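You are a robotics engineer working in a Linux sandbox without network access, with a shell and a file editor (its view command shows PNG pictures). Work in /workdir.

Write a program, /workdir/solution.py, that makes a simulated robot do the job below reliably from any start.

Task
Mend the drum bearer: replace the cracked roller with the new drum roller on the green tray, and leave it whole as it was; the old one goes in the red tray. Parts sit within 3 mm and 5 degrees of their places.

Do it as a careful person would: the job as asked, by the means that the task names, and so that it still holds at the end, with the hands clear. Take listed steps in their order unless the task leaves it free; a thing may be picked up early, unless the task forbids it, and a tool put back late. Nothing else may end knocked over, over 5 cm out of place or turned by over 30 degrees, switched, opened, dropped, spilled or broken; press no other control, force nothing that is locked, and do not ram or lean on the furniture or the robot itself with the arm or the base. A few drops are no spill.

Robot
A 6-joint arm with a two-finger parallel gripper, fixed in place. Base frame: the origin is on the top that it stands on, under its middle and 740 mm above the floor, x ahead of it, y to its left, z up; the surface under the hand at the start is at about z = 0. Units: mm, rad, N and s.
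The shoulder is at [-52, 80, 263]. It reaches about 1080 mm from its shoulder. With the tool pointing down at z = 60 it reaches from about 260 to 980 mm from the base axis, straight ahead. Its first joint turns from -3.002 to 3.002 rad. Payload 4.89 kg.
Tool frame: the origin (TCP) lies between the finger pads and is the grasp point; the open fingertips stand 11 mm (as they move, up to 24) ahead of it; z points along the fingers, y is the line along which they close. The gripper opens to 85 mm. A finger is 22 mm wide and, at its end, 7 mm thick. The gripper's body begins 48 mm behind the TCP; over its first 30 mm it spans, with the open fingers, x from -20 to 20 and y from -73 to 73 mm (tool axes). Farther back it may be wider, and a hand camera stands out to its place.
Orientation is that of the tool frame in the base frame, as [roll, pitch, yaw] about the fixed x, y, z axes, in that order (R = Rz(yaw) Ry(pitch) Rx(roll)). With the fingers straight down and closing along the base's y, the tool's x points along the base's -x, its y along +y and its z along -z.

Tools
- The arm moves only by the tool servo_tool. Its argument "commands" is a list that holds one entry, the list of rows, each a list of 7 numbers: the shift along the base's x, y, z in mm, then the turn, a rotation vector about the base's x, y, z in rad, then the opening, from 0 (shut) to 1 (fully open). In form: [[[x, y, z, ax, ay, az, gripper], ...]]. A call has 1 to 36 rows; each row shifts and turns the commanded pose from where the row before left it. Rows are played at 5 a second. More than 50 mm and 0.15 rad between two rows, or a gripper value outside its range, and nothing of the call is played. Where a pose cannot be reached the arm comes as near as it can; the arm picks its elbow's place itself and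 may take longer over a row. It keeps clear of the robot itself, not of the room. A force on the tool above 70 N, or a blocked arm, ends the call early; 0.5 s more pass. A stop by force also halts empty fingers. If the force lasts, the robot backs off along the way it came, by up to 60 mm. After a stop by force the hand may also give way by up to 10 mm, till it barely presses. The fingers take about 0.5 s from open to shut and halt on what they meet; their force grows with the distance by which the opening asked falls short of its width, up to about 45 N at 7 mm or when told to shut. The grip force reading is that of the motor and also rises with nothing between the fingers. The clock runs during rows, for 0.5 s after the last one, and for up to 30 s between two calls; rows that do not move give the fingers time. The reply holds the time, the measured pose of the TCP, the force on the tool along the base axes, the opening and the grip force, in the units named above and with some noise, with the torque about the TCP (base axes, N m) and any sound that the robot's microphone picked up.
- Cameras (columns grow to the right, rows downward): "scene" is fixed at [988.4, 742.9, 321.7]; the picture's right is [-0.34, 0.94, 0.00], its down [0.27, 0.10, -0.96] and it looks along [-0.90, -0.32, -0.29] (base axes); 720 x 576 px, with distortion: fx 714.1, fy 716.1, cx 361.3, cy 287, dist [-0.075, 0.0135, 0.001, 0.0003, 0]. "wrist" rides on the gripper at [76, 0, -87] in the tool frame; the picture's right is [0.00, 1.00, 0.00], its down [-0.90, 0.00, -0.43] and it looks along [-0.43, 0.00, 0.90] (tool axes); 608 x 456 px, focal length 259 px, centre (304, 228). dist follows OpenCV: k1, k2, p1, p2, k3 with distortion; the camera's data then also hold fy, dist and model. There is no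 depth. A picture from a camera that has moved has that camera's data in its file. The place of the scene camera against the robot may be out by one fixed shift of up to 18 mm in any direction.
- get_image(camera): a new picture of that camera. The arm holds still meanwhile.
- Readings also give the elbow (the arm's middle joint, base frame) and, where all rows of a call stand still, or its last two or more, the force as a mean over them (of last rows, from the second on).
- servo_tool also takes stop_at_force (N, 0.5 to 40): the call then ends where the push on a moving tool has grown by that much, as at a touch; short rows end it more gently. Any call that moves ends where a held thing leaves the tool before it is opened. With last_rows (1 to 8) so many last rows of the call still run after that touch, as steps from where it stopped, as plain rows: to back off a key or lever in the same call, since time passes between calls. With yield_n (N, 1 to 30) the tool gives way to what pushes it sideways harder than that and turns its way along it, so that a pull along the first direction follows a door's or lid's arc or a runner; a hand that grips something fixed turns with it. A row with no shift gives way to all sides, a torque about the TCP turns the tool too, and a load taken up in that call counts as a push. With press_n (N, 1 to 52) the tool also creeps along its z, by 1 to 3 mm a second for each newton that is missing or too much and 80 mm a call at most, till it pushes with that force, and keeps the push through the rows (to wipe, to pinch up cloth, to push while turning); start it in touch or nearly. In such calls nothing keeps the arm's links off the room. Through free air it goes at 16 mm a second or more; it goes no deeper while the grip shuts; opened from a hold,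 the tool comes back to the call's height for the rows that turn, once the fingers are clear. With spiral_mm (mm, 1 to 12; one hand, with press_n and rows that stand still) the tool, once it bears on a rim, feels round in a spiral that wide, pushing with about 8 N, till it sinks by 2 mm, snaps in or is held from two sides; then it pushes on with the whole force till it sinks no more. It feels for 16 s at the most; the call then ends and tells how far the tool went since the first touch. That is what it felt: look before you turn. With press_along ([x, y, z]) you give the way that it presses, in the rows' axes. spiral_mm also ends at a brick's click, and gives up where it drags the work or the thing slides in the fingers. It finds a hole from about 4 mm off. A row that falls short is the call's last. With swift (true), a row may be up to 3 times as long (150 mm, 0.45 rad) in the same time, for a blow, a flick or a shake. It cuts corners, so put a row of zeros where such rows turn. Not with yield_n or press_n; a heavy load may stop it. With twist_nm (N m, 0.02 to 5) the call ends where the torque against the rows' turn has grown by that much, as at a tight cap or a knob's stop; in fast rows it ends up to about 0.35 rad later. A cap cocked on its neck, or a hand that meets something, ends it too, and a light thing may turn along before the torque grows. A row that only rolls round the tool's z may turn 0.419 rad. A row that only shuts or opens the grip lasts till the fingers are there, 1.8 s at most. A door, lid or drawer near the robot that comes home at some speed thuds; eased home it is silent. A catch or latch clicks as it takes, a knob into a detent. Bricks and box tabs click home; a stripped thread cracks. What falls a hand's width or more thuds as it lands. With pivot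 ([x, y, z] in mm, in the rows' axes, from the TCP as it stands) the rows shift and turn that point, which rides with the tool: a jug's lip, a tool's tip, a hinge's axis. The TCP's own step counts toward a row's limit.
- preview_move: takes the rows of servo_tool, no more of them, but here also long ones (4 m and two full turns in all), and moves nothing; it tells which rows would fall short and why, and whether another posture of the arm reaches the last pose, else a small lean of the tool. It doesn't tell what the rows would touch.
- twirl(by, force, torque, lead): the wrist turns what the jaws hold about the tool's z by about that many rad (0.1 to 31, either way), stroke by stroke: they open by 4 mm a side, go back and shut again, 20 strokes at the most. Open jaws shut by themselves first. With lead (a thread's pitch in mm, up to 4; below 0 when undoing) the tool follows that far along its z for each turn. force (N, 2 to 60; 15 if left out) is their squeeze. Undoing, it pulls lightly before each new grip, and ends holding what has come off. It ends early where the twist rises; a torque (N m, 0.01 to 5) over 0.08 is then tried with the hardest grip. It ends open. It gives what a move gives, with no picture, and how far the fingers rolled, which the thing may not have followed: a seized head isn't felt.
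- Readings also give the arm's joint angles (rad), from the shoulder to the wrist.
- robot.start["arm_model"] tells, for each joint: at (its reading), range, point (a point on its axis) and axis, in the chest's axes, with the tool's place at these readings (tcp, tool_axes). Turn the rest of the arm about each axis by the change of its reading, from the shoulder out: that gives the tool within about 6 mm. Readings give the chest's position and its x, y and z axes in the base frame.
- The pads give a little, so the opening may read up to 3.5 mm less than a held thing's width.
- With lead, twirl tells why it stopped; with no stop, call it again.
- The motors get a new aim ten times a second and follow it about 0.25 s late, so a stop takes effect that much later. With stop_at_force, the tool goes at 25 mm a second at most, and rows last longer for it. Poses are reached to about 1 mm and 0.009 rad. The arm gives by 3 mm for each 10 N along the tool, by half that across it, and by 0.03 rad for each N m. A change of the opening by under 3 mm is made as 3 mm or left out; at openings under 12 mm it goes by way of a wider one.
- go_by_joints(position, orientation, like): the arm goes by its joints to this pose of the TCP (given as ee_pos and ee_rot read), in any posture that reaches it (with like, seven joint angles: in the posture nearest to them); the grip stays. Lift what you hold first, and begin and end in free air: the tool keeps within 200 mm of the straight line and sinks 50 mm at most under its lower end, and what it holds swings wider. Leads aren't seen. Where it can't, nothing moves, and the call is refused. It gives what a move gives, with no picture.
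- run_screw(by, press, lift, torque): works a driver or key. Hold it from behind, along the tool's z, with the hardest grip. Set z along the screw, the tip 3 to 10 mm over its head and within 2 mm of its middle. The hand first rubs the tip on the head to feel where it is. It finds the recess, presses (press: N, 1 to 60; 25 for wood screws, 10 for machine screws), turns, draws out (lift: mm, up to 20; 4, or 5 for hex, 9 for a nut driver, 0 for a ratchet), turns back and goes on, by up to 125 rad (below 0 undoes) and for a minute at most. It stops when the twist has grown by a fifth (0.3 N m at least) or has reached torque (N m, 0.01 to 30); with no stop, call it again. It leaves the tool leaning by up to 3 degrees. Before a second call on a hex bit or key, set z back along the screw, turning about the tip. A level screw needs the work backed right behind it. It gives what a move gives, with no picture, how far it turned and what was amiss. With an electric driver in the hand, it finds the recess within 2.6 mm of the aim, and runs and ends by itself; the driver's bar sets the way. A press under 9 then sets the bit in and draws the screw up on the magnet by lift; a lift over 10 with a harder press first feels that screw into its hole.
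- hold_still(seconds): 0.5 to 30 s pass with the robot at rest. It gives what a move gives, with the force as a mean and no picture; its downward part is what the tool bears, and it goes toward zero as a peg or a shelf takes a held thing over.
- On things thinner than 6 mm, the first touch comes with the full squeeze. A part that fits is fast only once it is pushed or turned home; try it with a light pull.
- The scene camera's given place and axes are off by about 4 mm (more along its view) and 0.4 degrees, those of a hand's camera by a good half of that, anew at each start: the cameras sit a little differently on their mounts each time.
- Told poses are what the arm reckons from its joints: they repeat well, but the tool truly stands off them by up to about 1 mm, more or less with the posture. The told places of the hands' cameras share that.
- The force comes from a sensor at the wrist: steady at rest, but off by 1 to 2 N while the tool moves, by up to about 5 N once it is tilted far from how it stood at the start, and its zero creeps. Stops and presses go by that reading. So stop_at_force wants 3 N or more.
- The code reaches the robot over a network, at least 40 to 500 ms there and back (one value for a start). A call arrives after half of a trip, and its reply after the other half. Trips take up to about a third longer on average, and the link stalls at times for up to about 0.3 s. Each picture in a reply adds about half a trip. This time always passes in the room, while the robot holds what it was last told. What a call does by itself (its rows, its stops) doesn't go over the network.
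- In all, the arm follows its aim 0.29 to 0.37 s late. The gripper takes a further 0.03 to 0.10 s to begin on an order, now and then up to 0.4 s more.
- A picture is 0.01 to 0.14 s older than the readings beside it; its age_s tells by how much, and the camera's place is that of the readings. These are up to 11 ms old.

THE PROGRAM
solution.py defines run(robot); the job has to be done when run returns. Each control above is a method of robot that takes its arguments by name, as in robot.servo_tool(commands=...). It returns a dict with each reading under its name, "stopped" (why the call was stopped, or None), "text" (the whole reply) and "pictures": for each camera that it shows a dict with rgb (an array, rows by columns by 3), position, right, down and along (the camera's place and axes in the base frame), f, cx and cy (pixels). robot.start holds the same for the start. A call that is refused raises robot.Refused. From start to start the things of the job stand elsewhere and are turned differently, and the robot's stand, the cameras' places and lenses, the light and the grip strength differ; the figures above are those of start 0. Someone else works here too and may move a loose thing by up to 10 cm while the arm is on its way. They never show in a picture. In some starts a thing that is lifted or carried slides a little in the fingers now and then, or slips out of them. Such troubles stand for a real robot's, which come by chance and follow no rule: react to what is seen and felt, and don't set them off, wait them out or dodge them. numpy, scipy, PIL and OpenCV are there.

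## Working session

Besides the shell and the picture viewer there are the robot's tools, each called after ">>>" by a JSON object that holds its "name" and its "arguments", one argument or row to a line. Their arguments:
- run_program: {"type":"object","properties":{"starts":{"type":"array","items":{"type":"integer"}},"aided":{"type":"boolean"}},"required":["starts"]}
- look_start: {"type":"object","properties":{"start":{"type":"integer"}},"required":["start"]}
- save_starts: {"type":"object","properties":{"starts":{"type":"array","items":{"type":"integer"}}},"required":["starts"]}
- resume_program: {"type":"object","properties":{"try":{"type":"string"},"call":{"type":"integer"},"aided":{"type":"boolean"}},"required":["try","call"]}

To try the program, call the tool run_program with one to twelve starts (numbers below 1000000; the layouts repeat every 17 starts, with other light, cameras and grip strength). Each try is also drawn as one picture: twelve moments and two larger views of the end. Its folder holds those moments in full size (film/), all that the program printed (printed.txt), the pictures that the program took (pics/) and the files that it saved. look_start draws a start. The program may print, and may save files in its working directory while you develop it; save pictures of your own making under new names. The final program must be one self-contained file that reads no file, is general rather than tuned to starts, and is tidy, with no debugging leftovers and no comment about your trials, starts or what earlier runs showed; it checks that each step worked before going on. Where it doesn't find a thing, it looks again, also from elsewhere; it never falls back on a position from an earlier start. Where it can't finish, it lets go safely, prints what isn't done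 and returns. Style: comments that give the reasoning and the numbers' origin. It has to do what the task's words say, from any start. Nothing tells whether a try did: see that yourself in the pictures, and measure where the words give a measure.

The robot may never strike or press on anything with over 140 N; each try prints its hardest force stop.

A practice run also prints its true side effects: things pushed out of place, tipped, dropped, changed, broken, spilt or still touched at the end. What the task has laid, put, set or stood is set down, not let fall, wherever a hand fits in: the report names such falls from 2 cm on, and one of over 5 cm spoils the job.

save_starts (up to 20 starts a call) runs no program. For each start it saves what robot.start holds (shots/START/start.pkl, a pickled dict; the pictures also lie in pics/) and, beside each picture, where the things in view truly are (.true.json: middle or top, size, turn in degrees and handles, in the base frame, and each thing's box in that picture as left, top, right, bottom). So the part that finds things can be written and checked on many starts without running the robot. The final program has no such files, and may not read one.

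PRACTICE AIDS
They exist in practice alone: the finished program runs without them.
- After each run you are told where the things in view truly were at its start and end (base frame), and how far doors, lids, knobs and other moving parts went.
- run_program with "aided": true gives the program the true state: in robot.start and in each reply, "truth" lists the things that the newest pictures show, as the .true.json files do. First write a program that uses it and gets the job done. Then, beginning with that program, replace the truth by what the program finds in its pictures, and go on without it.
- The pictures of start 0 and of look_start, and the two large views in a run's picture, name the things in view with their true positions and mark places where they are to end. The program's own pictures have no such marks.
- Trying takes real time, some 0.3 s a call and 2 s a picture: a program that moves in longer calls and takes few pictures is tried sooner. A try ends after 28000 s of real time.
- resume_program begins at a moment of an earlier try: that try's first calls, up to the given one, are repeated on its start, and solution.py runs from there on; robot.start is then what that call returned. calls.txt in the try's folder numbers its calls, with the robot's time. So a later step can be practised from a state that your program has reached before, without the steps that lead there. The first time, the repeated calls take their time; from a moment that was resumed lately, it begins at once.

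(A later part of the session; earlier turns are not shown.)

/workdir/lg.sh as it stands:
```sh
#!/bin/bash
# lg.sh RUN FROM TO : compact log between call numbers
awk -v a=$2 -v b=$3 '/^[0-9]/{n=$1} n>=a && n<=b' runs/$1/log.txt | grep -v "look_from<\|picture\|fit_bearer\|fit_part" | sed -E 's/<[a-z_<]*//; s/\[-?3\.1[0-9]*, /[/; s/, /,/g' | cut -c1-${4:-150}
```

```bash
cd /workdir && cat p2_arm.py
```

```text
# -------------------------------------------------------------------- the arm

class Mishap(Exception):
    """A step went wrong; looking again and repeating it may mend that."""


class Unfinished(Exception):
    """The job can't be carried on."""


# From the arm's model: where its upright axis stands, and how far the tool's
# line passes beside that axis.
FIRST_JOINT, WRIST_OFFSET = np.array([60.0, 0.0]), 134.0
FULLY_OPEN = 85.0
STILL = [0.0] * 6

# `yaw` is the side that the hand's camera is on; `lean` tips the fingers
# toward that side, about the line along which they close.
Pose = namedtuple("Pose", "position yaw lean")


def attitude(yaw, lean):
    return Rotation.from_euler("ZYX", [yaw, -lean, np.pi])


def azimuth(place):
    return float(np.arctan2(place[1] - FIRST_JOINT[1], place[0] - FIRST_JOINT[0]))


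def inward(place):
    """The yaw with the camera toward the base; turns of the hand count from here."""
    return azimuth(place) + np.pi


def wrap(angle):
    return (angle + np.pi) % (2 * np.pi) - np.pi


def untwisted(place, yaw, limit=np.pi):
    """The yaw within half a turn of that at which the last joint is mid-range."""
    middle = inward(place) - np.arcsin(min(1.0, WRIST_OFFSET / gap(place, FIRST_JOINT)))
    return float(middle + np.clip(wrap(yaw - middle), -limit, limit))


def turn_for(place, yaw):
    """How far the hand must turn from inward; the last joint ends at 3.05 rad."""
    return untwisted(place, yaw, 2.95) - inward(place)


def over(place, z, turn=0.0, lean=0.0):
    return Pose(np.array([place[0], place[1], z], float), inward(place) + turn, lean)


def raised(pose, by):
    return pose._replace(position=pose.position + by * UP)


def at_least(pose, z):
    return raised(pose, max(0.0, z - pose.position[2]))


def rows_between(start, goal, step, turn, start_attitude):
    """Rows of at most `step` mm and `turn` rad along a straight way."""
    way, yaw, lean = goal.position - start.position, goal.yaw - start.yaw, goal.lean - start.lean
    count = int(max(1, np.ceil(np.linalg.norm(way) / step), np.ceil(np.hypot(yaw, lean) / turn)))
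    attitudes = [start_attitude] + [attitude(start.yaw + yaw * share, start.lean + lean * share)
                                    for share in np.arange(1, count + 1) / count]
    return [[*way / count, *(b * a.inv()).as_rotvec()] for a, b in zip(attitudes, attitudes[1:])]


def fingertip(width):
    """How far the fingertips stand ahead of the TCP; they swing back as they open."""
    return float(np.interp(width, [0, 28, 58, 85], [24, 23.7, 19.4, 11]))


def hand_outline(pose, width):
    """Points on those sides of the hand that may meet something beside a part."""
    fingers = [(x, side * (width / 2 + out), fingertip(width) - back) for x in (-11, 0, 11) for side in (-1, 1)
               for out, back in ((0, 0), (8, 0), (14, 20), (24, 40))]
    knuckles = [(x, y, -48) for x in (-20, 20) for y in np.linspace(-73, 73, 9)]
    wrist = [(-45, y, z) for y in (-25, 0, 25) for z in range(-80, -260, -20)]
    camera = [(x, y, -65) for x in (55, 75, 95) for y in (-20, 0, 20)]
    return pose.position + attitude(pose.yaw, pose.lean).apply(fingers + knuckles + wrist + camera)


class Fingers:
    """The fingers as something that hides things from the hand's camera."""

    def __init__(self, pose, width):
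        self.position, self.to_tool, self.width = pose.position, attitude(pose.yaw, pose.lean).inv(), width

    def hides(self, eye, points):
        start = (points - self.position) @ self.to_tool.as_matrix().T
        way = self.to_tool.apply(eye - self.position) - start
        hidden = np.zeros(len(points), bool)
        for x in (-11, 11):
            # Where the line of sight passes the fingers' two narrow sides.
            # From their tips backward the links spread out by about 0.7 to 1.
            share = (x - start[:, 0]) / np.where(abs(way[:, 0]) > 1e-6, way[:, 0], 1e-6)
            _, y, z = (start + share[:, None] * way).T
            back, out = fingertip(self.width) + 1 - z, abs(y) - self.width / 2
            hidden |= (share > 0) & (share < 1) & (back > 0) & ((out > 0) | (z < -48)) & (out < 12 + 0.7 * back)
        return hidden


class Arm:
    """Moves, grips and listens."""

    def __init__(self, robot):
        self.robot, self.reply = robot, robot.start
        self.opening = FULLY_OPEN
        self.held_width = None      # while set, every call checks that the part is still there
        self.last_click = None      # "pop" as the cap comes off, "snap" as it takes

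    @property
    def pose(self):
        position = np.array(self.reply["ee_pos"], float)
        yaw, pitch, _ = Rotation.from_euler("xyz", self.reply["ee_rot"]).as_euler("ZYX")
        return Pose(position, untwisted(position, yaw), -pitch)

    @property
    def push(self):
        """The force with which the hand bears down; negative for a pull."""
        return self.reply.get("mean force", self.reply["wrist_force"])[2]

    def send(self, rows, openings=None, **options):
        """Play rows of shift and turn; tells whether they were stopped early."""
        openings = openings or [self.opening] * len(rows)
        self.opening = openings[-1]
        commands = [[*map(float, row), opening / FULLY_OPEN] for row, opening in zip(rows, openings)]
        self.reply = self.robot.servo_tool(commands=[commands], **options)
        self.last_click = [self.last_click, *re.findall("pop|snap", str(self.reply.get("heard")))][-1]
        if self.held_width and abs(self.reply["grip_width"] - self.held_width) > 4:
            self.held_width = None
            raise Mishap("it slipped in the fingers")
        return bool(self.reply["stopped"])

    def play(self, rows, touch=None):
        """Play any number of rows and a still one, since the arm follows 0.35 s late."""
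        rows = [*rows, STILL]
        options = {"stop_at_force": touch} if touch else {}
        return any(self.send(rows[i:i + 36], **options) for i in range(0, len(rows), 36))

    def shift(self, z, step, touch=None):
        """Go up or down from the commanded pose, as is right when in contact."""
        count = max(1, int(np.ceil(abs(z) / step)))
        return self.play([[0, 0, z / count, 0, 0, 0]] * count, touch)

    def feel_down(self, depth, touch=4):
        """Go down till something is felt.  At 5 mm/s even steel is met without a jolt."""
        return self.shift(-depth, 1, touch)

    def rows_to(self, goal, step):
        """Rows from the measured pose to the goal; they also take out any roll."""
        return rows_between(self.pose, goal, step, 0.12, Rotation.from_euler("xyz", self.reply["ee_rot"]))

    def move(self, goal, step=40.0):
        """Go straight through free air.  A second go takes out what a press has left."""
        for _ in range(2):
            if self.play(self.rows_to(goal, step)):
                raise Mishap("the arm was stopped on its way")
            if np.linalg.norm(self.pose.position - goal.position) < 3:
                return
        raise Mishap("the arm fell short of its goal")

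    def ease_down(self, goal):
        """Go down to a pose by feel; tells whether something was in the way."""
        if self.play(self.rows_to(goal, 2.0), touch=7):
            return True
        # The arm's aim moves in steps of about 1 mm along each axis, so only
        # an error of over half a step can be taken out.
        for _ in range(3):
            error = goal.position - self.pose.position
            error[abs(error) < 0.6] = 0
            if not error.any():
                break
            self.play([[*error, 0, 0, 0]])
        return False

    def reaches(self, poses):
        """Can the arm go through these poses, turning the way that move() would?"""
        rows = [[*map(float, row), 1.0] for start, goal in zip([self.pose, *poses], poses)
                for row in rows_between(start, goal, 1000, 1.5, attitude(start.yaw, start.lean))]
        return "would fall short" not in self.robot.preview_move(commands=[rows])["text"]

    def set_fingers(self, opening):
        self.held_width = None
        self.send([STILL] * 2, [min(opening, FULLY_OPEN)] * 2)
```

```bash
cd /workdir && cat p3_job.py
```

```text
# -------------------------------------------------------------------- the job

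HIGH = 320.0        # TCP height that passes over the leaflet (265 mm)
LOOK = 100.0        # TCP height for close looks: the fingertips clear the caps (69 mm)
CARRY = 80.0        # height of a carried part's underside, over the caps too
FINGER_PLAY = 16.0  # the fingers go down this much wider than the part
# Near its base the arm can't point straight down, but can with leaning fingers.
LEANS = (0.0, 0.26, 0.44, 0.61)
# Leaning farther back brings the camera down to the stacks, farther forward
# the wrist down to the table.
LEAN_BACK, LEAN_FORWARD = -0.3, 1.1


def span(body, yaw):
    """The width that the pads close on: the diameter, or the height if they face the part's ends."""
    by_ends = abs(body.axis[:2] @ heading(yaw + np.pi / 2)) > 0.7
    return body.part.height if by_ends else 2 * body.part.radius


def grasp_pose(body, yaw, lean, aside):
    """The pose in which the pads close on the part.

    The fingertips' lowest corner comes 7 mm under its middle, but stays 2 mm
    over what it rests on; a finger is 22 mm wide.  A point 5 mm from the tip
    is put on the part's middle line, or `aside` from it to keep off a wall.
    """
    lowest = max(body.underside + 2, body.centre[2] - 7)
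    pads = np.append(body.centre[:2] + aside * heading(yaw), lowest + 11 * abs(np.sin(lean)) + 5 * np.cos(lean))
    return Pose(pads - attitude(yaw, lean).apply([0, 0, fingertip(span(body, yaw)) - 5]), yaw, lean)


class Hold:
    """How a part sits in the hand."""

    def __init__(self, body, pose):
        self.part = body.part
        self.offset, self.axis = attitude(pose.yaw, pose.lean).inv().apply([body.centre - pose.position, body.axis])
        # The lean that brings the part nearest to upright.  One that is upside
        # down is turned forward, where the hand can go farther.  For one that
        # is held by its ends, leaning is of no use.
        upright = wrap(np.arctan2(self.axis[0], -self.axis[2]) - 1.5) + 1.5 if abs(self.axis[1]) < 0.7 else 0.0
        self.lean = float(np.clip(upright, LEAN_BACK, LEAN_FORWARD))

    def body(self, pose):
        offset, axis = attitude(pose.yaw, pose.lean).apply([self.offset, self.axis])
        return Cylinder(self.part, pose.position + offset, axis)

    def pose(self, place, underside, turn=0.0, lean=None):
        """The pose that holds the part over a place; by default as upright as can be."""
        pose = Pose(np.zeros(3), inward(place) + turn, self.lean if lean is None else lean)
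        body = self.body(pose)
        return pose._replace(position=np.array([*(place[:2] - body.centre[:2]), underside - body.underside]))


class Job:
    def __init__(self, robot):
        self.robot, self.arm = robot, Arm(robot)
        self.mount = np.zeros(6)            # the hand camera's mounting error
        self.axle = self.twin = None        # the axle being mended, and the other one
        self.on_axle = [OLD_ROLLER, COLLAR, CAP]
        self.last_seen = {}                 # part: its middle
        self.trays = {}                     # colour: outline
        self.bumps = []                     # where a finger met something unseen
        self.table = None
        self.hold = None

    @property
    def plate(self):
        return Plate(self.axle, self.twin)

    def others(self, part):
        """All other parts, where they were last seen."""
        return stack(self.twin) + [Cylinder(other, place) for other, place in self.last_seen.items() if other is not part]

    def is_on_axle(self, body):
        return gap(body.centre, self.axle) < 6 and body.underside > PLATE_TOP + 5

    # ---- looking round from above

    def look(self):
        fingers = Fingers(self.arm.pose, self.arm.reply["grip_width"])
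        return View(self.robot.get_image(camera="wrist")["pictures"]["wrist"], [fingers]).mounted(self.mount)

    def look_from(self, poses):
        views = []
        for pose in poses:
            self.arm.move(pose)
            views.append(self.look())
        return views

    def climb(self):
        """Get up high.  Over the bearer the way is known to be free."""
        pose = self.arm.pose
        if pose.position[2] < HIGH - 30 and self.axle is not None:
            self.arm.move(over(self.axle, max(LOOK + 15, pose.position[2]), lean=LEANS[1]))
            self.arm.move(over(self.axle, HIGH, lean=LEANS[1]))
        elif pose.position[2] < HIGH - 5:
            self.arm.move(at_least(pose, HIGH))

    def way_round(self, angle, radius):
        """High poses that swing round the base in short chords instead of cutting across it."""
        start = azimuth(self.arm.pose.position)
        angles = np.linspace(start, angle, 2 + int(abs(angle - start) / 0.6))[1:]
        return [over(FIRST_JOINT + radius * heading(a), HIGH, lean=LEANS[1]) for a in angles]

    def come_down(self):
        if self.arm.pose.position[2] > 200:
            for pose in self.way_round(azimuth(self.axle), 460)[:-1]:
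                self.arm.move(pose)
            self.arm.move(over(self.axle, HIGH, lean=LEANS[1]))
            self.arm.move(over(self.axle, LOOK + 15, lean=LEANS[1]))

    def look_from_above(self, place):
        """Two views, about 120 mm apart, from where the arm can be when high up."""
        self.climb()
        views = []
        for side in (-0.12, 0.12):
            way = self.way_round(azimuth(place) + side, np.clip(gap(place, FIRST_JOINT), 460, 700))
            if self.arm.reaches(way):
                for pose in way:
                    self.arm.move(pose)
                views.append(self.look())
        return views

    def search(self, what, examine, hints, near=None):
        """Look from above until examine(views) finds something, and return that.

        First near the given place, then where hints(view) point in the scene
        camera's picture, and at last along an arc round the base.
        """
        def lookouts():
            if near is not None:
                yield near
            yield from hints(View(self.robot.get_image(camera="scene")["pictures"]["scene"]))[:3]
            middle = self.robot.start["ee_pos"] if self.axle is None else self.axle
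            for swing, radius in ((0, 460), (0.5, 460), (0.3, 700), (-0.3, 700), (-0.5, 460), (-1, 500), (1, 500)):
                yield FIRST_JOINT + radius * heading(azimuth(middle) + swing)

        for place in lookouts():
            views = self.look_from_above(place)
            if len(views) == 2 and (found := examine(views)):
                return found
        raise Unfinished(f"the {what} is nowhere to be seen")

    # ---- the bearer and the trays

    def note_bearer(self, axle, twin):
        self.axle, self.twin = axle, twin
        for part in self.on_axle:
            self.last_seen[part] = Cylinder.seated(part, axle).centre

    def find_bearer(self):
        """Find the bearer from above, come down over it and return the views."""
        def examine(views):
            if axles := sight_bearer(views, self.on_axle):
                self.note_bearer(*axles)
                return views
            return None

        views = self.search("bearer", examine, sight_stacks, self.axle)
        self.come_down()
        return views

    def calibrate(self, views):
        """Measure both axles and the hand camera's mounting error together.

        The camera sits some mm off its told place, and a bore leaves 0.3 mm
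        of play.  Seen with the hand turned and leaning, the stacks stay put
        only for the true mounting, which fixes all to about 0.3 mm.
        """
        for turn, lean in ((0.0, LEANS[2]), (1.3, 0.0), (-1.3, 0.0)):
            pose = over(self.axle, LOOK + 10, turn, lean)
            if self.arm.reaches([pose]):
                views = views + self.look_from([pose])

        def scene_at(values):
            bodies = stack(values[6:8]) + stack(values[8:])
            return [(view.mounted(values[:6]), bodies) for view in views]

        values, score = fit(scene_at, [0] * 6 + [*self.axle, *self.twin], [3] * 3 + [0.006] * 3 + [6] * 4,
                            (14, 8, 4, 2, 2))
        if len(views) < 3 or score < 0.75 or abs(gap(values[6:8], values[8:]) - AXLE_SPACING) > 2:
            raise Mishap("the views of the bearer don't agree")
        self.mount = values[:6]
        self.note_bearer(values[6:8], values[8:])

    def bearer_in_place(self, views, parts):
        """Follow the bearer, which stands loose.  False if it has gone far."""
        axle, twin, score = fit_bearer(views, self.axle, self.twin, parts)
        # One or two views give the twin stack to 0.3 mm, but a bare axle only to
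        # 1.2 mm, by the plate's edges.  Within twice that the survey is the better measure.
        if score > CONFIRMED and (gap(twin, self.twin) > 0.8 or gap(axle, self.axle) > 2.4):
            self.note_bearer(axle, twin)
        return score > CONFIRMED

    def note_trays(self, views):
        """Keep each tray's fullest outline, unless a view shows the tray beyond it."""
        for view in views:
            for colour in ("red", "green"):
                seen, known = sight_tray(view, colour), self.trays.get(colour)
                if seen is not None and (known is None or cv2.contourArea(seen) > cv2.contourArea(known)
                                         or min(depth_in(known, corner) for corner in seen) < -20):
                    self.trays[colour] = seen

    def find_red_tray(self, near=None):
        def examine(views):
            self.note_trays(views)
            return "red" in self.trays

        self.trays.pop("red", None)
        self.search("red tray", examine, lambda view: tray_hints(view, "red"), near)

    def survey(self):
        """Find the bearer, the red tray and the new roller before anything is taken apart."""
        for _ in range(3):
            try:
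                views = self.find_bearer()
                self.calibrate(views)
                break
            except Mishap as mishap:
                print(f"Survey: {mishap}; looking again.")
                self.arm.move(raised(self.arm.pose, 10))
        else:
            raise Unfinished("the bearer could not be measured")
        views = [view.mounted(self.mount) for view in views]
        self.table = Table(views, self.plate)
        if not self.sight(NEW_ROLLER, views):
            self.search(NEW_ROLLER.name, lambda views: self.sight(NEW_ROLLER, views),
                        lambda view: tray_hints(view, "green"))
        if "red" not in self.trays:
            self.find_red_tray()

    # ---- finding a part

    def believable(self, body, score):
        """Could a part be here?  Off the known table and trays the fit has to be very good."""
        on_bearer = self.plate.distance(body.centre) < 20
        if gap(body.centre, self.twin) < 15 or not -6 < body.underside < (CARRY if on_bearer else TRAY_RIM):
            return False
        known = self.table.covers(body.centre) or any(depth_in(tray, body.centre) > -10 for tray in self.trays.values())
        return score > (CONFIRMED if known else CERTAIN)

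    def sight(self, part, views, places=()):
        """The part as these views show it, or None."""
        self.note_trays(views)
        body = measure(part, [view.behind(self.others(part)) for view in views], places, self.believable)
        if body:
            self.last_seen[part] = body.centre
        return body

    def close_views(self, place, turns):
        """Views of a place with the hand turned so, or by half of that where the arm is cramped."""
        place = FIRST_JOINT + max(gap(place, FIRST_JOINT), 220) * heading(azimuth(place))
        ways = ([over(place, LOOK, share * turn, lean) for turn in turns] for share in (1, 0.5) for lean in LEANS)
        return self.look_from(next(filter(self.arm.reaches, ways), []))

    def look_closely(self, part, turns):
        """Measure a part from two sides where it was last seen; None if it isn't there."""
        self.come_down()
        self.arm.opening = FULLY_OPEN
        for _ in range(3):
            place = self.last_seen[part]
            views = self.close_views(place, turns)
            if not views:
                return None
            body = self.sight(part, views, [place, Cylinder.seated(part, self.axle).centre])
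            # What is high up is on the bearer, and if that has been moved it may be the twin's part.
            on_bearer = gap(place, self.axle) < 60 or (body and body.underside > TRAY_RIM)
            if on_bearer and not self.bearer_in_place(views, [p for p in self.on_axle if p is not part]):
                self.last_seen[part] = place
                self.find_bearer()
                continue
            if body is None:
                return None
            if gap(body.centre, place) < 40:
                return self.way_up(body, views) if part is CAP else body
        return None

    def way_up(self, cap, views):
        """Only the cap's two ends differ.  On its side it has to be looked at end on."""
        def all_views():
            yield from views
            for turn in sorted((turn_for(cap.centre, cap.slope + side) for side in (0, np.pi)), key=abs):
                # From 50 mm beyond its end the camera sees that end at 0.6 rad.
                yield from self.close_views(cap.centre[:2] + 50 * heading(inward(cap.centre) + turn), [turn])

        return next(filter(None, (closed_end_up(view.behind(self.others(CAP)), cap) for view in all_views())), cap)

    def locate(self, part):
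        """Measure a part; if it isn't where it was, look from other sides, then from above."""
        def nearby():
            return self.look_closely(part, (0.8, 0.0)) or self.look_closely(part, (-0.8, -1.6))

        if body := nearby():
            return body
        print(f"The {part.name} is not where it was; searching.")
        near = self.last_seen[part]
        return self.search(part.name, lambda views: self.sight(part, views) and nearby(),
                           lambda view: sorted(view.sightings(part, part.height / 2), key=lambda p: gap(p, near)), near)

    # ---- where there is room

    def hand_room(self, pose, body):
        """The least distance from the open hand to anything higher than what the part rests on."""
        points = hand_outline(pose, span(body, pose.yaw) + FINGER_PLAY)
        things = [(np.linalg.norm(points[:, :2] - other.centre[:2], axis=1) - other.part.radius,
                   other.centre[2] + other.part.height / 2) for other in self.others(body.part)]
        things += [(np.array([abs(depth_in(tray, point)) - 6 for point in points]), TRAY_RIM)
                   for tray in self.trays.values()]
        things += [(np.linalg.norm(points[:, :2] - bump[:2], axis=1) - 10, bump[2]) for bump in self.bumps]
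        things.append((self.plate.distance(points), PLATE_TOP))
        if not self.is_on_axle(body):
            # The axle's foot is 20 mm wide.
            things.append((np.linalg.norm(points[:, :2] - self.axle, axis=1) - 10, AXLE_TOP))
< truncated lines 317-347 >
...da c: abs(c[1]))
            # If it has rolled against a wall or into a cramped place, any
            # grasp will do to carry it to a better one.
            sides = (np.pi, np.pi / 2, -np.pi / 2) if abs(body.axis[2]) < 0.3 else (np.pi,)
            choices += [(body, turn_for(body.centre, body.slope + side), 2) for side in sides]
            leans = (LEANS[0], LEAN_BACK, *LEANS[1:])
        else:
            choices = [(body, turn, 0) for turn in sorted(np.arange(-7, 8) * 0.4, key=abs)]
        if body.tilt > 2:
            # A cap on its head falls back there unless it is turned by 1.2 rad.
            leans = (LEAN_BACK, *LEANS)

        def merit(grasp):
            # Over 6 mm of room is as good as any; a stack should not hide the part.
            drawback, end, how = grasp
            pose = grasp_pose(end, *how)
            camera = pose.position + attitude(pose.yaw, pose.lean).apply([76, 0, -107])
            hidden = any(other.hides(camera, end.centre[None])[0] for other in self.others(end.part))
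            return min(self.hand_room(pose, end), 6) - 3 * hidden - drawback

        grasps = [(drawback + abs(aside) / 4, end, (inward(body.centre) + turn, lean, aside))
                  for aside in (0, 5, -5) for lean in leans for end, turn, drawback in choices]
        for _, end, how in sorted(grasps, key=merit, reverse=True):
            pose = grasp_pose(end, *how)
            way = [at_least(pose, LOOK), pose, at_least(pose, LOOK)]
            if goal:
                way += [Hold(end, pose).pose(goal[0], level) for level in (CARRY, goal[1])]
            if self.arm.reaches(way):
                return end, how
        raise Unfinished(f"the {body.part.name} lies out of reach")

    def pick(self, body, goal=None):
        arm, part = self.arm, body.part
        body, how = self.plan_grasp(body, goal)
        grasp = grasp_pose(body, *how)
        width = span(body, grasp.yaw)
        arm.opening = width + FINGER_PLAY
        arm.move(at_least(grasp, LOOK))

        # A last look with the fingertips just over the part: it may have been
        # moved, and from here the camera's errors are smallest.
        arm.move(raised(grasp, body.centre[2] - body.underside + 14), step=20)
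        seen, score = fit_part([self.look().behind(self.others(part))], body, [3, 3, 0.3], 0.01, (8, 4, 2, 2))
        # Seen square on, a part on its side shows only half as many edges.
        if score < CONFIRMED / (1 if width > part.height + 1 else 2) or gap(seen.centre, body.centre) > 5:
            raise Mishap("it is no longer where it was")
        if seen.tilt < UPRIGHT:
            seen = Cylinder(part, seen.centre)
        grasp = grasp_pose(seen, *how)
        if arm.ease_down(grasp):
            # A finger is on something.  A grip up to 4 mm higher still reaches
            # the part's middle; otherwise the next grasp keeps off both places.
            arm.shift(1.5, 2)
            if arm.pose.position[2] - grasp.position[2] > 4:
                self.bumps += [np.append(seen.centre[:2] + side * (width / 2 + 12) * heading(grasp.yaw + np.pi / 2),
                                         seen.centre[2] + part.radius) for side in (-1, 1)]
                raise Mishap("a finger met something beside it")

        arm.set_fingers(width + 3)
        hold = Hold(seen, arm.pose)
        hold.offset[1] = 0.0        # the pads centre it
        if part is CAP and self.is_on_axle(seen):
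            self.pull_cap()
        else:
            arm.send([STILL] * 3, [width - 2, 0, 0])
        if abs(arm.reply["grip_width"] - width) > 3:
            raise Mishap("the fingers did not close on it")
        self.hold, self.bumps = hold, []
        arm.held_width, arm.opening = arm.reply["grip_width"], 0.0
        if part in self.on_axle:
            self.on_axle.remove(part)
        self.lift()

    def pull_cap(self):
        """Draw the cap over its catch (7 to 12 N) while the grip tightens.

        A sudden hard grip alone springs the cap, and it then snaps back on
        so fast that the bearer comes up with it.  Rising in the same rows
        carries it clear of the catch as soon as it is free.
        """
        rises, openings = [0.1, 0.3, 1.5, 2, 2, 2, 0, 0], [17, 14, 11, 8, 8, 8, 8, 8]
        self.arm.send([[0, 0, z, 0, 0, 0] for z in rises], openings)
        if self.arm.last_click != "pop" and self.arm.push < -5:
            self.arm.shift(-sum(rises), 2)
            raise Mishap("it sticks on the axle")

    def lift(self):
        """Raise the held part; along the axle by feel, as a pull of 10 N would tip the bearer."""
        arm, body = self.arm, self.hold.body(self.arm.pose)
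        start = arm.pose.position[2]
        if self.is_on_axle(body) and body.underside < AXLE_TOP and arm.shift(AXLE_TOP + 3 - body.underside, 4, touch=8):
            arm.feel_down(arm.pose.position[2] - start)
            self.release()
            raise Mishap("it binds on the axle")
        arm.move(raised(arm.pose, max(0.0, CARRY - self.hold.body(arm.pose).underside)), step=20)

    def check_hold(self, view):
        """See whether the part has slid in the fingers, and allow for it."""
        pose = self.arm.pose
        believed = self.hold.body(pose)
        closing = attitude(pose.yaw, pose.lean).apply([0, 1, 0])
        seen, score = fit_held(view, believed, closing)
        if score < CONFIRMED:
            raise Mishap("it sits askew in the fingers")
        # One picture tells little about a shift along its line of sight, and
        # a small part's tilt only to 0.06 rad; so only a clear slide counts.
        shift = seen.centre - believed.centre
        across = unit(np.cross(closing, believed.centre - view.origin))
        if abs(shift @ across) < 1.2 and np.linalg.norm(seen.axis - believed.axis) < 0.09:
            seen = Cylinder(seen.part, believed.centre + (shift @ closing) * closing, believed.axis)
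        self.hold = Hold(seen, pose)

    # ---- setting down

    def release(self):
        """Open, and draw the fingers straight up."""
        arm = self.arm
        width = arm.reply["grip_width"]
        if self.hold:
            # Held or dropped, the part is to be looked for under the hand.
            body, self.hold = self.hold.body(arm.pose), None
            self.last_seen[body.part] = body.centre if width > 5 else np.append(body.centre[:2], body.part.height / 2)
        arm.set_fingers(width + FINGER_PLAY if width > 5 else FULLY_OPEN)
        arm.move(at_least(raised(arm.pose, 5), LOOK), step=20)

    def lay(self, place, level, turn=0.0):
        """Lower the part by feel until it rests, and let go."""
        arm, hold = self.arm, self.hold
        arm.move(hold.pose(place, CARRY, turn))
        # Feeling begins over the height of a tray's rim or of a stray part.
        arm.move(hold.pose(place, level + 25, turn), step=20)
        if not arm.feel_down(25 + 8):
            raise Mishap("it found nothing to rest on")
        self.release()

    def put_aside(self):
        """Lay the held part on the table, as upright as the hand can.

        A tumbled one then tips the rest of the way; a cap on its head comes
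        onto its side, for the next round.  That takes a hand that leans far,
        so the wrist goes out to the open side.
        """
        arm, hold = self.arm, self.hold
        level_lean = min(hold.lean, arm.pose.lean)
        for spot in self.free_spots(hold.part):
            turns = [0.0] if hold.lean <= LEANS[-1] + 0.05 else [
                turn_for(spot, self.table.open_side + np.pi + swing) for swing in (0, 0.5, -0.5, 1, -1)]
            for turn in turns:
                # The hand turns before it leans, so that the wrist sweeps no wide circle.
                plumb, high, low = (hold.pose(spot, CARRY, turn, level_lean),
                                    hold.pose(spot, CARRY, turn), hold.pose(spot, 0.0, turn))
                if self.hand_room(low, hold.body(low)) > 6 and arm.reaches([plumb, high, low, high, plumb]):
                    arm.move(plumb)
                    self.lay(spot, 0.0, turn)
                    arm.move(plumb)
                    return
        raise Unfinished("there is no free place on the table")

    def lay_in_red_tray(self):
        """The tray is light and may have been shifted: look at it from straight above."""
        # Its middle is 110 mm from the long sides; roller and open fingers take 45.
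        for margin in (85, 75, 65, 55):
            place = middle_of(self.trays["red"])
            self.arm.move(self.hold.pose(place, CARRY))
            view = self.look()
            outline = sight_tray(view, "red")
            if outline is None:
                self.find_red_tray(place)
                self.come_down()
            elif depth_in(outline, place) < margin:
                self.trays["red"] = outline
            else:
                self.check_hold(view)
                return self.lay(place, TRAY_FLOOR)
        raise Mishap("the red tray keeps moving")

    def line_up(self):
        """Bring the held part over the axle, checking both in a picture."""
        arm = self.arm
        for _ in range(4):
            arm.move(self.hold.pose(self.axle, CARRY))
            view, axle = self.look(), self.axle
            self.check_hold(view)
            if not LEAN_BACK < self.hold.lean < LEANS[-1] + 0.1:
                raise Mishap("it has swivelled in the fingers")
            if not self.bearer_in_place([view.behind([self.hold.body(arm.pose)])], self.on_axle):
                self.find_bearer()
            elif gap(axle, self.axle) < 3:
                return
        raise Mishap("the bearer keeps moving")

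    def slide_on(self):
        """Thread the held part down the axle to its seat."""
        arm, part = self.arm, self.hold.part

        def left():
            return self.hold.body(arm.pose).underside - part.seat

        self.line_up()
        if not (arm.ease_down(self.hold.pose(self.axle, AXLE_TOP + 3)) or arm.feel_down(left() + 6, touch=6)):
            raise Mishap("its seat is not under it")
        # Over 0.7 mm off, the bore catches on the axle's tip, and then maybe on
        # the step under it.  The cap's catch stops it 1.4 mm short in any case.
        before = np.inf
        while 3.5 < left() < before - 1.5:
            before = left()
            arm.send([STILL] * 2, press_n=8, press_along=[0, 0, -1], spiral_mm=3)
        if left() > 3.5 or not self.is_on_axle(self.hold.body(arm.pose)):
            raise Mishap("it does not go down the axle")
        self.release()

    def press_cap(self):
        """Push the cap over its catch with the shut fingertips, till it snaps.

        That takes about 25 N, more than the pads may hold by friction.  The
        arm gives 3 mm for each 10 N, so each call adds about 10 N.
        """
        arm = self.arm
        arm.opening = 0.0
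        arm.move(over(self.axle, CAP_TOP + 8 + fingertip(0), lean=arm.pose.lean))
        if arm.feel_down(12):
            for _ in range(7):
                if arm.last_click == "snap" or arm.push > 46:
                    break
                arm.send([[0, 0, -1, 0, 0, 0]] * 3 + [STILL] * 2)
        arm.shift(30, 5)

    # ---- the steps

    def recover(self):
        """After a mishap, leave the hand empty and clear of the things."""
        arm = self.arm
        if self.hold and arm.reply["grip_width"] > 5:
            arm.held_width = arm.reply["grip_width"]
            self.lift()
            self.come_down()
            self.put_aside()
        else:
            self.release()
            arm.move(arm.pose._replace(lean=min(arm.pose.lean, LEANS[-1])))
            arm.send([STILL] * 8)       # whatever fell comes to rest

    def bring(self, part, goal, put, is_there, laid=False):
        """Get a part to its place.  goal() tells where that is, put() takes it there.

        A part that fell into its place doesn't count: it has to be `laid`.
        """
        troubled = False
        for _ in range(14):
            try:
                if troubled:
                    self.recover()
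                    troubled = laid = False
                body = self.locate(part)
                if body.tilt > UPRIGHT:
                    self.pick(body)
                    self.put_aside()
                    laid = False
                elif laid and is_there(body):
                    return
                else:
                    self.pick(body, goal())
                    put()
                    laid = True
            except Mishap as mishap:
                print(f"The {part.name}: {mishap}; trying again.")
                troubled = True
        raise Unfinished(f"the {part.name} could not be brought to its place")

    def park(self, part):
        self.bring(part, lambda: None, self.put_aside, lambda body: self.plate.distance(body.centre) > part.radius)

    def scrap_old_roller(self, laid=False):
        self.bring(OLD_ROLLER, lambda: (middle_of(self.trays["red"]), TRAY_FLOOR), self.lay_in_red_tray,
                   lambda body: depth_in(self.trays["red"], body.centre) > body.part.radius, laid)

    def mount_part(self, part, laid=False):
        self.bring(part, lambda: (self.axle, part.seat), self.slide_on,
                   lambda body: gap(body.centre, self.axle) < 2.5 and abs(body.underside - part.seat) < 3, laid)
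        if part not in self.on_axle:
            self.on_axle.append(part)

    def mount_cap(self):
        self.mount_part(CAP)
        for _ in range(3):
            if self.arm.last_click == "snap":
                return
            self.press_cap()
            self.mount_part(CAP, laid=True)
        raise Unfinished("the cap's catch did not click")

    def finish(self):
        self.scrap_old_roller(laid=True)
        self.arm.move(over(self.axle, LOOK + 15, lean=LEANS[1]))
        self.arm.move(over(self.axle, 200, lean=LEANS[1]))


def run(robot):
    job = Job(robot)
    steps = [("find the bearer, the red tray and the new roller", job.survey),
             ("take off the axle cap", lambda: job.park(CAP)),
             ("take off the thrust collar", lambda: job.park(COLLAR)),
             ("lay the cracked roller in the red tray", job.scrap_old_roller),
             ("fit the new roller", lambda: job.mount_part(NEW_ROLLER)),
             ("fit the thrust collar", lambda: job.mount_part(COLLAR)),
             ("snap on the axle cap", job.mount_cap),
             ("check the red tray and get clear", job.finish)]
    try:
        while steps:
            steps[0][1]()
            print(f"Done: {steps.pop(0)[0]}.")
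    except (Unfinished, Mishap, robot.Refused) as reason:
        print(f"Stopped: {reason}.  Not done: {'; '.join(name for name, _ in steps)}.")
        try:
            job.recover()
        except (Unfinished, Mishap, robot.Refused) as reason:
            print(f"The hand could not be cleared: {reason}.")
```

```bash
cd /workdir && head -c 4000 runs/030_start28/printed.txt; ls runs | tail -20; cat exp3.py exp4.py; cat dbg.py
```

```text
0 [147.3 476.7  72.5] [-0.1  0.4  0.7] (50.0, 48.0, 0) (50.0, 48.0, 0) (50.0, 48.0, 0)  
1 [147.3 476.7  72.5] [-0.1  0.1  0.9] (50.0, 35.0, 0) (50.0, 35.0, 0) (50.0, 35.0, 0)  
2 [147.2 477.   72.6] [ 0.8  4.1 -0.2] (50.0, 39.0, 0) (50.0, 39.0, 0) (50.0, 39.0, 0)  
3 [146.5 477.2  72.7] [0.6 5.2 0.2] (50.0, 56.0, 1) (50.0, 56.0, 0) (50.0, 56.0, 0)  
4 [146.9 476.9  72.8] [0.3 0.8 0.4] (50.0, 47.0, 0) (50.0, 47.0, 0) (50.0, 47.0, 0)  
5 [147.1 477.   72.8] [-0.5  0.1 -0.1] (50.0, 54.0, 0) (50.0, 54.0, 0) (50.0, 54.0, 0)  
6 [147.1 477.2  72.6] [-0.1  1.2  0.7] (50.0, 39.0, 1) (50.0, 39.0, 0) (50.0, 39.0, 0)  
7 [146.9 477.3  72.5] [ 2.4  4.5 -0.3] (50.0, 38.0, 0) (50.0, 38.0, 0) (50.0, 38.0, 0)  
8 [147.1 476.9  72.9] [3.5 4.6 1.1] (50.0, 32.0, 0) (50.0, 32.0, 0) (50.0, 32.0, 0)  
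9 [147.1 477.   73. ] [0.3 0.5 0.6] (50.0, 34.0, 0) (50.0, 34.0, 0) (50.0, 34.0, 0)  
10 [146.4 477.2  73. ] [1.5 4.4 0.4] (50.0, 53.0, 0) (50.0, 53.0, 0) (50.0, 53.0, 0)  
11 [146.7 477.3  73.2] [3.5 5.7 0.2] (50.0, 43.0, 0) (50.0, 43.0, 0) (50.0, 43.0, 0)  
12 [146.6 477.   73.2] [3.7 5.3 0.8] (50.0, 60.0, 0) (50.0, 60.0, 0) (50.0, 60.0, 0)  
13 [147.  476.7  73.4] [-0.3  0.8  0.6] (50.0, 46.0, 0) (50.0, 46.0, 0) (50.0, 46.0, 0)  
14 [146.7 477.2  73.1] [1.7 0.8 0.6] (50.0, 32.0, 0) (50.0, 32.0, 0) (50.0, 32.0, 0)  
15 [146.1 476.   73.4] [0.3 0.7 0.3] (50.0, 43.0, 0) (50.0, 43.0, 0) (50.0, 43.0, 0)  
16 [146.7 475.9  73.4] [ 2.8 -5.1  1.8] (50.0, 45.0, 0) (50.0, 44.0, 0) (50.0, 44.0, 0)  
17 [146.8 476.1  73.4] [ 0.2 -6.2  2.2] (50.0, 43.0, 0) (50.0, 43.0, 0) (50.0, 43.0, 0)  
18 [146.7 476.1  73.4] [-0.3  0.7  1. ] (50.0, 24.0, 0) (50.0, 24.0, 0) (50.0, 24.0, 0)  
19 [146.5 475.9  73.4] [0.2 0.2 0.7] (50.0, 38.0, 0) (50.0, 38.0, 0) (50.0, 38.0, 0)  
20 [147.  476.3  73.3] [-1.5 -2.6  1.5] (50.0, 44.0, 0) (50.0, 44.0, 0) (50.0, 44.0, 0)  
21 [147.1 476.1  73.3] [-2.7 -0.1  1.1] (50.0, 43.0, 0) (50.0, 42.0, 0) (50.0, 42.0, 0)  
22 [147.2 476.5  73.5] [-0.8  2.7  0.7] (50.0, 47.0, 0) (50.0, 47.0, 0) (50.0, 47.0, 0)  
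23 [146.8 476.6  73.6] [-0.2  0.6  0.8] (50.0, 37.0, 0) (50.0, 37.0, 0) (50.0, 37.0, 0)  
24 [146.8 476.7  73.7] [ 0.1 -0.1  0.1] (50.0, 25.0, 0) (50.0, 25.0, 0) (50.0, 25.0, 0)  
25 [147.  476.8  73.7] [-0.6 -3.3  1.5] (50.0, 43.0, 0) (50.0, 43.0, 0) (50.0, 43.0, 0)  
26 [146.8 476.8  73.8] [-1.3 -2.4  1.6] (50.0, 26.0, 1) (50.0, 26.0, 0) (50.0, 26.0, 0)  
27 [146.9 476.6  73.9] [0.2 1.  0.6] (50.0, 25.0, 0) (50.0, 25.0, 0) (50.0, 25.0, 0)  
28 [147.2 476.7  74. ] [0.2 0.3 0.8] (50.0, 49.0, 1) (50.0, 49.0, 0) (50.0, 49.0, 0)  
29 [146.4 477.1  74. ] [0.4 0.4 0.2] (50.0, 48.0, 0) (50.0, 48.0, 0) (50.0, 48.0, 0)  
30 [147.2 475.9  73.8] [-0.8  2.5  0.4] (50.0, 27.0, 1) (50.0, 27.0, 0) (50.0, 27.0, 0)  
31 [146.3 476.2  73.7] [ 1.5 -1.6  1. ] (50.0, 41.0, 1) (50.0, 42.0, 0) (50.0, 42.0, 0)  
32 [146.7 476.3  73.7] [0.3 0.4 0.6] (50.0, 47.0, 0) (50.0, 47.0, 0) (50.0, 47.0, 0)  
33 [147.2 476.6  73.9] [-0.5  0.3  1. ] (50.0, 26.0, 0) (50.0, 26.0, 0) (50.0, 26.0, 0)  
34 [147.3 476.5  73.8] [-2.3 -0.9  1.1] (50.0, 46.0, 0) (50.0, 46.0, 0) (50.0, 46.0, 0)  
35 [146.6 476.4  73.9] [0.1 0.5 0.6] (50.0, 22.0, 0) (50.0, 22.0, 0) (50.0, 22.0, 0)  
36 [147.1 476.3  74. ] [-0.5 -0.2  1.1] (50.0, 48.0, 0) (50.0, 48.0, 0) (50.0, 48.0, 0)  
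37 [147.1 476.5  74.1] [-0.5  3.1  0.5] (50.0, 37.0, 0) (50.0, 37.0, 0) (50.0, 37.0, 0)  
38 [146.7 476.4  74.2] [ 1.  -2.2  1.1] (50.0, 41.0, 1) (50.0, 41.0, 0) (50.0, 41.0, 0)  
39 [147.4 477.1  74. ] [-0.5  0.2  0.6] (50.0, 47.0, 0) (50.0, 47.0, 0) (50.0, 47.0, 0)  
025_start13
025_start16
025_start3
025_start8
026_start8
027_start17
027_start18
027_start19
027_start20
027_start21
027_start22
027_start23
027_start24
027_start25
027_start26
027_start27
027_start28
028_start28
029_start28
030_start28

def run(robot):
    np.set_printoptions(precision=2,suppress=True,linewidth=200)
    arm=Arm(robot); arm.opening=0.0; p0=arm.pose.position; k=[0]
    def rel(tag):
        r=robot.get_image(camera='wrist'); t=r['truth']; t=t['things'] if isinstance(t,dict) else t
        cv2.imwrite('e_%02d.png'%k[0],r['pictures']['wrist']['rgb'][:,:,::-1]); k[0]+=1
        print(tag,arm.reply['time_s'],arm.reply['ee_pos'],arm.reply['wrist_force'],arm.reply['grip_width'],arm.reply['stopped'],arm.reply.get('heard'))
        for x in t:
            if 'centre' in x and gap(x['centre'],p0)<45 and 'bearer' not in x['name']: print('      ',x['name'],x['centre'],x['yaw'],x['tilt'])
    rel('start')
    arm.set_fingers(arm.reply['grip_width']+16); rel('open')
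    arm.send([STILL]*3); rel('wait')
    arm.move(at_least(raised(arm.pose,5),LOOK),step=20); rel('up')
    arm.opening=85; arm.send([STILL]*5); rel('wait')
    arm.send([STILL]*10); rel('wait')

def run(robot):
    np.set_printoptions(precision=2,suppress=True,linewidth=200)
    print(robot.start['text'][:900]); t=robot.start.get('truth'); print(t)
    for cam in ('wrist','scene','wrist','scene'):
        r=robot.get_image(camera=cam); t=r['truth']; t=t['things'] if isinstance(t,dict) else t
        print(r.get('time_s'),[(x['centre'],x['yaw'],x['tilt']) for x in t if 'collar' in x['name']])


# ======================= development logging (not in the final file)
import pickle as _pk, time as _tm
_LOG=open('log.txt','w'); np.set_printoptions(precision=2,suppress=True,linewidth=200)
def _L(*a): print(*a,file=_LOG,flush=True)
_KN=['time_s','ee_pos','ee_rot','wrist_force','mean force','wrist_torque','grip_width','gripper_force','joint angles','elbow',"joints allow a turn about the tool's z of",'chest position','chest axes','truth','pictures']
class _Spy:
    def __init__(s,r): s.r=r; s.start=r.start; s.Refused=r.Refused; s.n=0; s.last=r.start; s.truth=None
    def servo_tool(s,**k):
        import sys
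        l=s.last=s.r.servo_tool(**k); s.n+=1; f=sys._getframe(1); names=[]
        while f and len(names)<5:
            if f.f_code.co_name not in('send','play','<genexpr>','w','<lambda>'): names.append(f.f_code.co_name)
            f=f.f_back
        ex=[x[:150] if 'as was asked' not in x else x[:18] for x in l['text'].split('\n') if x.split(':')[0] not in _KN+['stops so far']]
        _L(s.n,'<'.join(names[:3]),l['time_s'],l['ee_pos'],l['ee_rot'],'F',l.get('mean force',l['wrist_force']),'w',l['grip_width'],*ex)
        return l
    def get_image(s,camera):
        r=s.r.get_image(camera=camera); s.n+=1; p=r['pictures'][camera]
        import json
        t=r.get('truth'); t=t['things'] if isinstance(t,dict) else t; s.truth=t or s.truth
        json.dump(dict(truth=t,pos=s.last['ee_pos'],rot=s.last['ee_rot'],w=s.last['grip_width'],cam={k:np.asarray(v).tolist() for k,v in p.items() if k!='rgb'}),open('t_%03d.json'%s.n,'w'))
        cv2.imwrite('t_%03d.png'%s.n,p['rgb'][:,:,::-1]); _L(s.n,'picture',camera); return r
    def preview_move(s,**k):
        r=s.r.preview_move(**k); s.n+=1
        if 'would fall' in r['text']: _L(s.n,'preview',r['text'][:140].replace('\n',' '))
        return r
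def _b(b): return None if b is None else '%s %s tilt %.1f under %.1f'%(b.part.name,b.centre,np.degrees(b.tilt),b.underside)
def _spy(name,show):
    f=globals()[name]
    def w(*a,**k):
        t=_tm.time(); r=f(*a,**k); s=show(r,*a)
        if s: _L('   ',name,s,'%.1fs'%(_tm.time()-t))
        return r
    globals()[name]=w
_spy('measure',lambda r,p,v,*a:str(_b(r))+(' s %.2f'%support([(w,[r]) for w in v]) if r else ''))
_spy('fit_part',lambda r,v,g,*a:'%s d %s s %.2f'%(_b(r[0]),r[0].centre-g.centre,r[1]) if len(v)==1 else '')
_spy('fit_held',lambda r,v,g,c:'d %s y %.2f tilt %.1f s %.2f'%(r[0].centre-g.centre,(r[0].centre-g.centre)@c,np.degrees(np.cross(g.axis,r[0].axis)@c),r[1]))
_spy('fit_bearer',lambda r,v,a,t,*x:'daxle %s dtwin %s s %.2f'%(r[0]-a,r[1]-t,r[2]) if gap(a,t)>50 else '')
_spy('sight_bearer',lambda r,*a:str(r))
_spy('closed_end_up',lambda r,v,c:str(_b(r)))
_run=run
def run(robot):
    global _R
    _R=_Spy(robot); _run(_R); print('calls',_R.n,'time',_R.last['time_s'])
_cal=Job.survey
def _c(s):
    global _J
    _J=s; r=_cal(s); _L('    mount',s.mount,s.axle,s.twin,'open',s.table.open_side); _pk.dump((s.mount,s.axle,s.twin,(s.table.places,s.table.room),s.table.open_side,s.trays),open('cal.pkl','wb')); return r
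Job.survey=_c
_pg=Job.plan_grasp
def _g(s,b,goal):
    t=_tm.time(); e,h=_pg(s,b,goal); g=grasp_pose(e,*h); _L('    grasp turn %.2f lean %.2f aside %d span %.0f room %.1f (%.1fs)'%(g.yaw-inward(b.centre),g.lean,h[2],span(e,g.yaw),s.hand_room(g,e),_tm.time()-t),_b(e)); return e,h
Job.plan_grasp=_g
```

```bash
cd /workdir && ./lg.sh 027_start28 140 156 260; echo; ./lg.sh 027_start17 138 152 260
```

```text
140 set_fingers 242.6 [170.5,351.8,27.1] [0.0,-1.873] F [-0.54,0.83,0.72] w 31.2
141 pick 244.6 [170.5,351.8,27.2] [0.0,-1.873] F [-0.51,0.82,0.94] w 27.9
142 move 246.6 [170.6,351.6,106.1] [0.0,-1.873] F [-0.1,0.9,0.0] w 27.9
143 move 248.6 [146.8,477.2,105.4] [0.0,-1.754] F [1.2,0.5,0.4] w 27.9
    fit_held d [ 0.65  0.25 -1.06] y -0.59 tilt -1.5 s 0.89 0.0s
145 ease_down 251.8 [147.3,476.8,92.6] [0.0,-1.754] F [0.4,0.7,0.3] w 27.9
146 ease_down 253.2 [146.5,475.9,92.4] [0.0,-1.754] F [0.4,0.9,0.0] w 27.9
147 ease_down 254.6 [146.1,477.0,92.4] [0.0,-1.754] F [0.3,0.5,0.1] w 27.9
148 shift 258.5 [146.4,477.1,82.0] [0.0,-1.754] F [0.3,0.6,0.6] w 27.9 stopped in row 15:
149 slide_on 263.0 [146.6,475.7,72.5] [0.0,-1.754] F [-0.08,-1.04,6.59] w 27.9 the tool went since the first touch: [0.3,-1.2,-9.5] stopped in row 2: it sank and bears again,or is held from two sides; the commanded pose is now the measured one
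150 set_fingers 264.6 [146.6,475.7,72.5] [0.0,-1.754] F [-0.34,1.04,1.2] w 44.1
151 move 266.2 [146.6,475.7,99.9] [0.0,-1.754] F [-0.1,1.1,-0.2] w 44.1
    measure None 0.3s

138 move 229.1 [272.7,411.0,46.1] [-0.004,-2.047] F [0.4,-0.6,-0.1] w 43.7
140 ease_down 232.6 [273.1,411.9,27.1] [0.005,-2.047] F [0.3,-0.4,0.0] w 43.7
141 set_fingers 234.1 [273.1,411.9,27.1] [0.005,-2.047] F [0.2,-0.47,0.02] w 30.7
142 pick 236.0 [273.1,411.9,27.1] [0.005,-2.047] F [0.15,-0.49,0.21] w 27.8
143 move 238.0 [272.8,411.5,106.0] [0.005,-2.047] F [0.2,-0.4,-0.1] w 27.8
144 move 239.9 [138.4,465.1,106.3] [0.005,-1.738] F [0.6,-0.1,-0.1] w 27.8
    fit_held d [ 0.27  1.07 -1.33] y -0.09 tilt -2.4 s 0.89 0.0s
146 ease_down 243.0 [139.1,464.2,93.3] [0.005,-1.738] F [0.4,-0.2,-0.1] w 27.8
147 shift 248.4 [138.9,464.5,72.0] [0.005,-1.738] F [0.2,-0.7,0.3] w 27.8 stopped in row 23:
148 set_fingers 249.5 [139.2,464.1,71.6] [0.0,-1.74] F [-13.89,-26.61,64.71] w 44.4 stopped in row 1: the force on the tool passed its limit at 498 N (the readings are from after the stop); the commanded pose is now the measured one
149 move 251.0 [139.4,463.9,100.8] [0.002,-1.742] F [0.1,-0.2,0.0] w 43.7
```

```bash
cd /workdir && ls runs/027_start18 | grep -v '^t_' ; for s in 17 18 19 20 21 22 23 24 25 26 27 28; do echo == $s; grep -n "slide_on\|set_fingers<release<slide_on" runs/027_start$s/log.txt | grep -v "^.*move<\|ease_down" | grep "w 27\|w 28\|w 43\|w 44" | cut -c1-170; done
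```

```text
cal.pkl
calls.txt
film
film.png
log.txt
pics
printed.txt
solution.py
== 17
159:147 shift<feel_down<slide_on 248.4 [138.9, 464.5, 72.0] [-3.14, 0.005, -1.738] F [0.2, -0.7, 0.3] w 27.8 stopped in row 23:
160:148 set_fingers<release<slide_on 249.5 [139.2, 464.1, 71.6] [-3.136, 0.0, -1.74] F [-13.89, -26.61, 64.71] w 44.4 stopped in row 1: the force on the tool passed its l
== 18
185:174 shift<feel_down<slide_on 256.6 [319.9, -415.0, 82.1] [3.138, -0.005, 2.13] F [-0.7, 0.3, -0.4] w 27.7 stopped in row 13:
186:175 slide_on<bring<mount_part 260.5 [318.7, -415.1, 72.7] [3.138, 0.0, 2.129] F [-1.6, 1.94, 5.22] w 27.7 the tool went since the first touch: [-1.0, 0.0, -9.4] stopp
187:176 set_fingers<release<slide_on 262.0 [318.7, -415.0, 72.7] [3.136, 0.0, 2.129] F [0.18, 0.47, -0.64] w 43.6
== 19
158:146 shift<feel_down<slide_on 242.1 [521.4, -307.9, 71.5] [3.14, -0.003, 2.552] F [-0.2, 0.3, 0.6] w 27.4 stopped in row 25:
159:147 set_fingers<release<slide_on 243.7 [521.4, -307.9, 71.5] [3.14, -0.003, 2.552] F [-0.15, 0.34, 0.13] w 43.2
== 20
180:167 shift<feel_down<slide_on 255.4 [123.9, 460.9, 72.0] [-3.137, 0.002, -1.705] F [-0.6, 0.0, 0.9] w 28.1 stopped in row 25:
181:168 set_fingers<release<slide_on 256.8 [123.8, 460.9, 72.0] [-3.137, 0.002, -1.705] F [-0.76, 0.07, 0.34] w 44.9
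== 21
160:148 set_fingers<release<slide_on 231.1 [218.6, 509.8, 71.8] [3.141, 0.002, -1.874] F [-0.05, 0.12, 0.61] w 43.2
== 22
186:174 shift<feel_down<slide_on 284.1 [103.4, 493.0, 80.8] [-3.141, 0.001, -1.656] F [0.4, 1.0, 1.2] w 27.6 stopped in row 16:
187:175 slide_on<bring<mount_part 287.7 [103.3, 492.6, 71.6] [-3.141, 0.005, -1.657] F [-0.58, -0.71, 6.1] w 27.6 the tool went since the first touch: [0.0, -0.6, -9.4] s
188:176 set_fingers<release<slide_on 289.6 [103.3, 492.6, 71.5] [-3.141, 0.005, -1.657] F [-0.09, 0.46, 0.58] w 43.6
== 23
177:165 shift<feel_down<slide_on 268.7 [410.5, -30.3, 71.1] [3.137, 0.002, 3.063] F [-0.8, -0.6, 0.5] w 27.2 stopped in row 24:
178:166 set_fingers<release<slide_on 270.3 [410.5, -30.3, 71.1] [3.137, 0.002, 3.063] F [-0.35, -0.38, 0.08] w 43.2
== 24
160:148 shift<feel_down<slide_on 218.1 [199.0, 504.8, 81.7] [-3.14, -0.002, -1.836] F [-0.1, -0.5, 0.6] w 27.5 stopped in row 15:
161:149 slide_on<bring<mount_part 221.1 [199.0, 504.3, 72.1] [-3.138, -0.003, -1.836] F [-0.61, -1.94, 5.28] w 27.3 the tool went since the first touch: [-0.2, -0.9, -9.4
162:150 set_fingers<release<slide_on 222.5 [199.0, 504.3, 72.0] [-3.136, -0.004, -1.836] F [-0.97, 0.09, 0.42] w 43.2
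== 25
161:149 shift<feel_down<slide_on 242.3 [100.1, 500.0, 81.6] [-3.138, -0.005, -1.651] F [-0.1, 0.1, 1.0] w 28.0 stopped in row 15:
162:150 slide_on<bring<mount_part 247.2 [100.2, 499.0, 72.2] [3.138, -0.002, -1.651] F [-1.83, -1.27, 6.72] w 28.0 the tool went since the first touch: [0.1, -0.9, -9.5] 
163:151 set_fingers<release<slide_on 248.7 [100.2, 499.0, 72.1] [3.138, -0.002, -1.651] F [-0.46, 0.15, 0.54] w 43.6
== 26
155:143 shift<feel_down<slide_on 221.6 [183.4, 374.1, 81.2] [3.137, -0.005, -1.887] F [-0.1, -0.1, 0.3] w 28.0 stopped in row 15:
156:144 slide_on<bring<mount_part 226.0 [183.9, 373.0, 71.5] [3.14, 0.0, -1.887] F [-0.91, -1.41, 6.14] w 28.0 the tool went since the first touch: [0.2, -1.2, -9.5] stop
157:145 set_fingers<release<slide_on 227.4 [184.0, 373.0, 71.5] [3.14, 0.0, -1.887] F [-0.44, 0.06, -0.01] w 43.6
== 27
158:146 shift<feel_down<slide_on 217.3 [255.8, 477.3, 80.5] [-3.141, 0.004, -1.958] F [-0.3, -0.1, 0.2] w 27.1 stopped in row 16:
159:147 slide_on<bring<mount_part 220.6 [255.4, 476.6, 70.6] [-3.136, 0.003, -1.956] F [-1.12, -1.44, 5.34] w 27.1 the tool went since the first touch: [-0.5, -0.4, -9.7]
160:148 set_fingers<release<slide_on 222.0 [255.4, 476.7, 70.8] [-3.136, 0.002, -1.956] F [-0.1, 0.56, -0.38] w 43.2
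== 28
160:148 shift<feel_down<slide_on 258.5 [146.4, 477.1, 82.0] [3.138, 0.0, -1.754] F [0.3, 0.6, 0.6] w 27.9 stopped in row 15:
161:149 slide_on<bring<mount_part 263.0 [146.6, 475.7, 72.5] [3.142, 0.0, -1.754] F [-0.08, -1.04, 6.59] w 27.9 the tool went since the first touch: [0.3, -1.2, -9.5] sto
162:150 set_fingers<release<slide_on 264.6 [146.6, 475.7, 72.5] [3.142, 0.0, -1.754] F [-0.34, 1.04, 1.2] w 44.1
```

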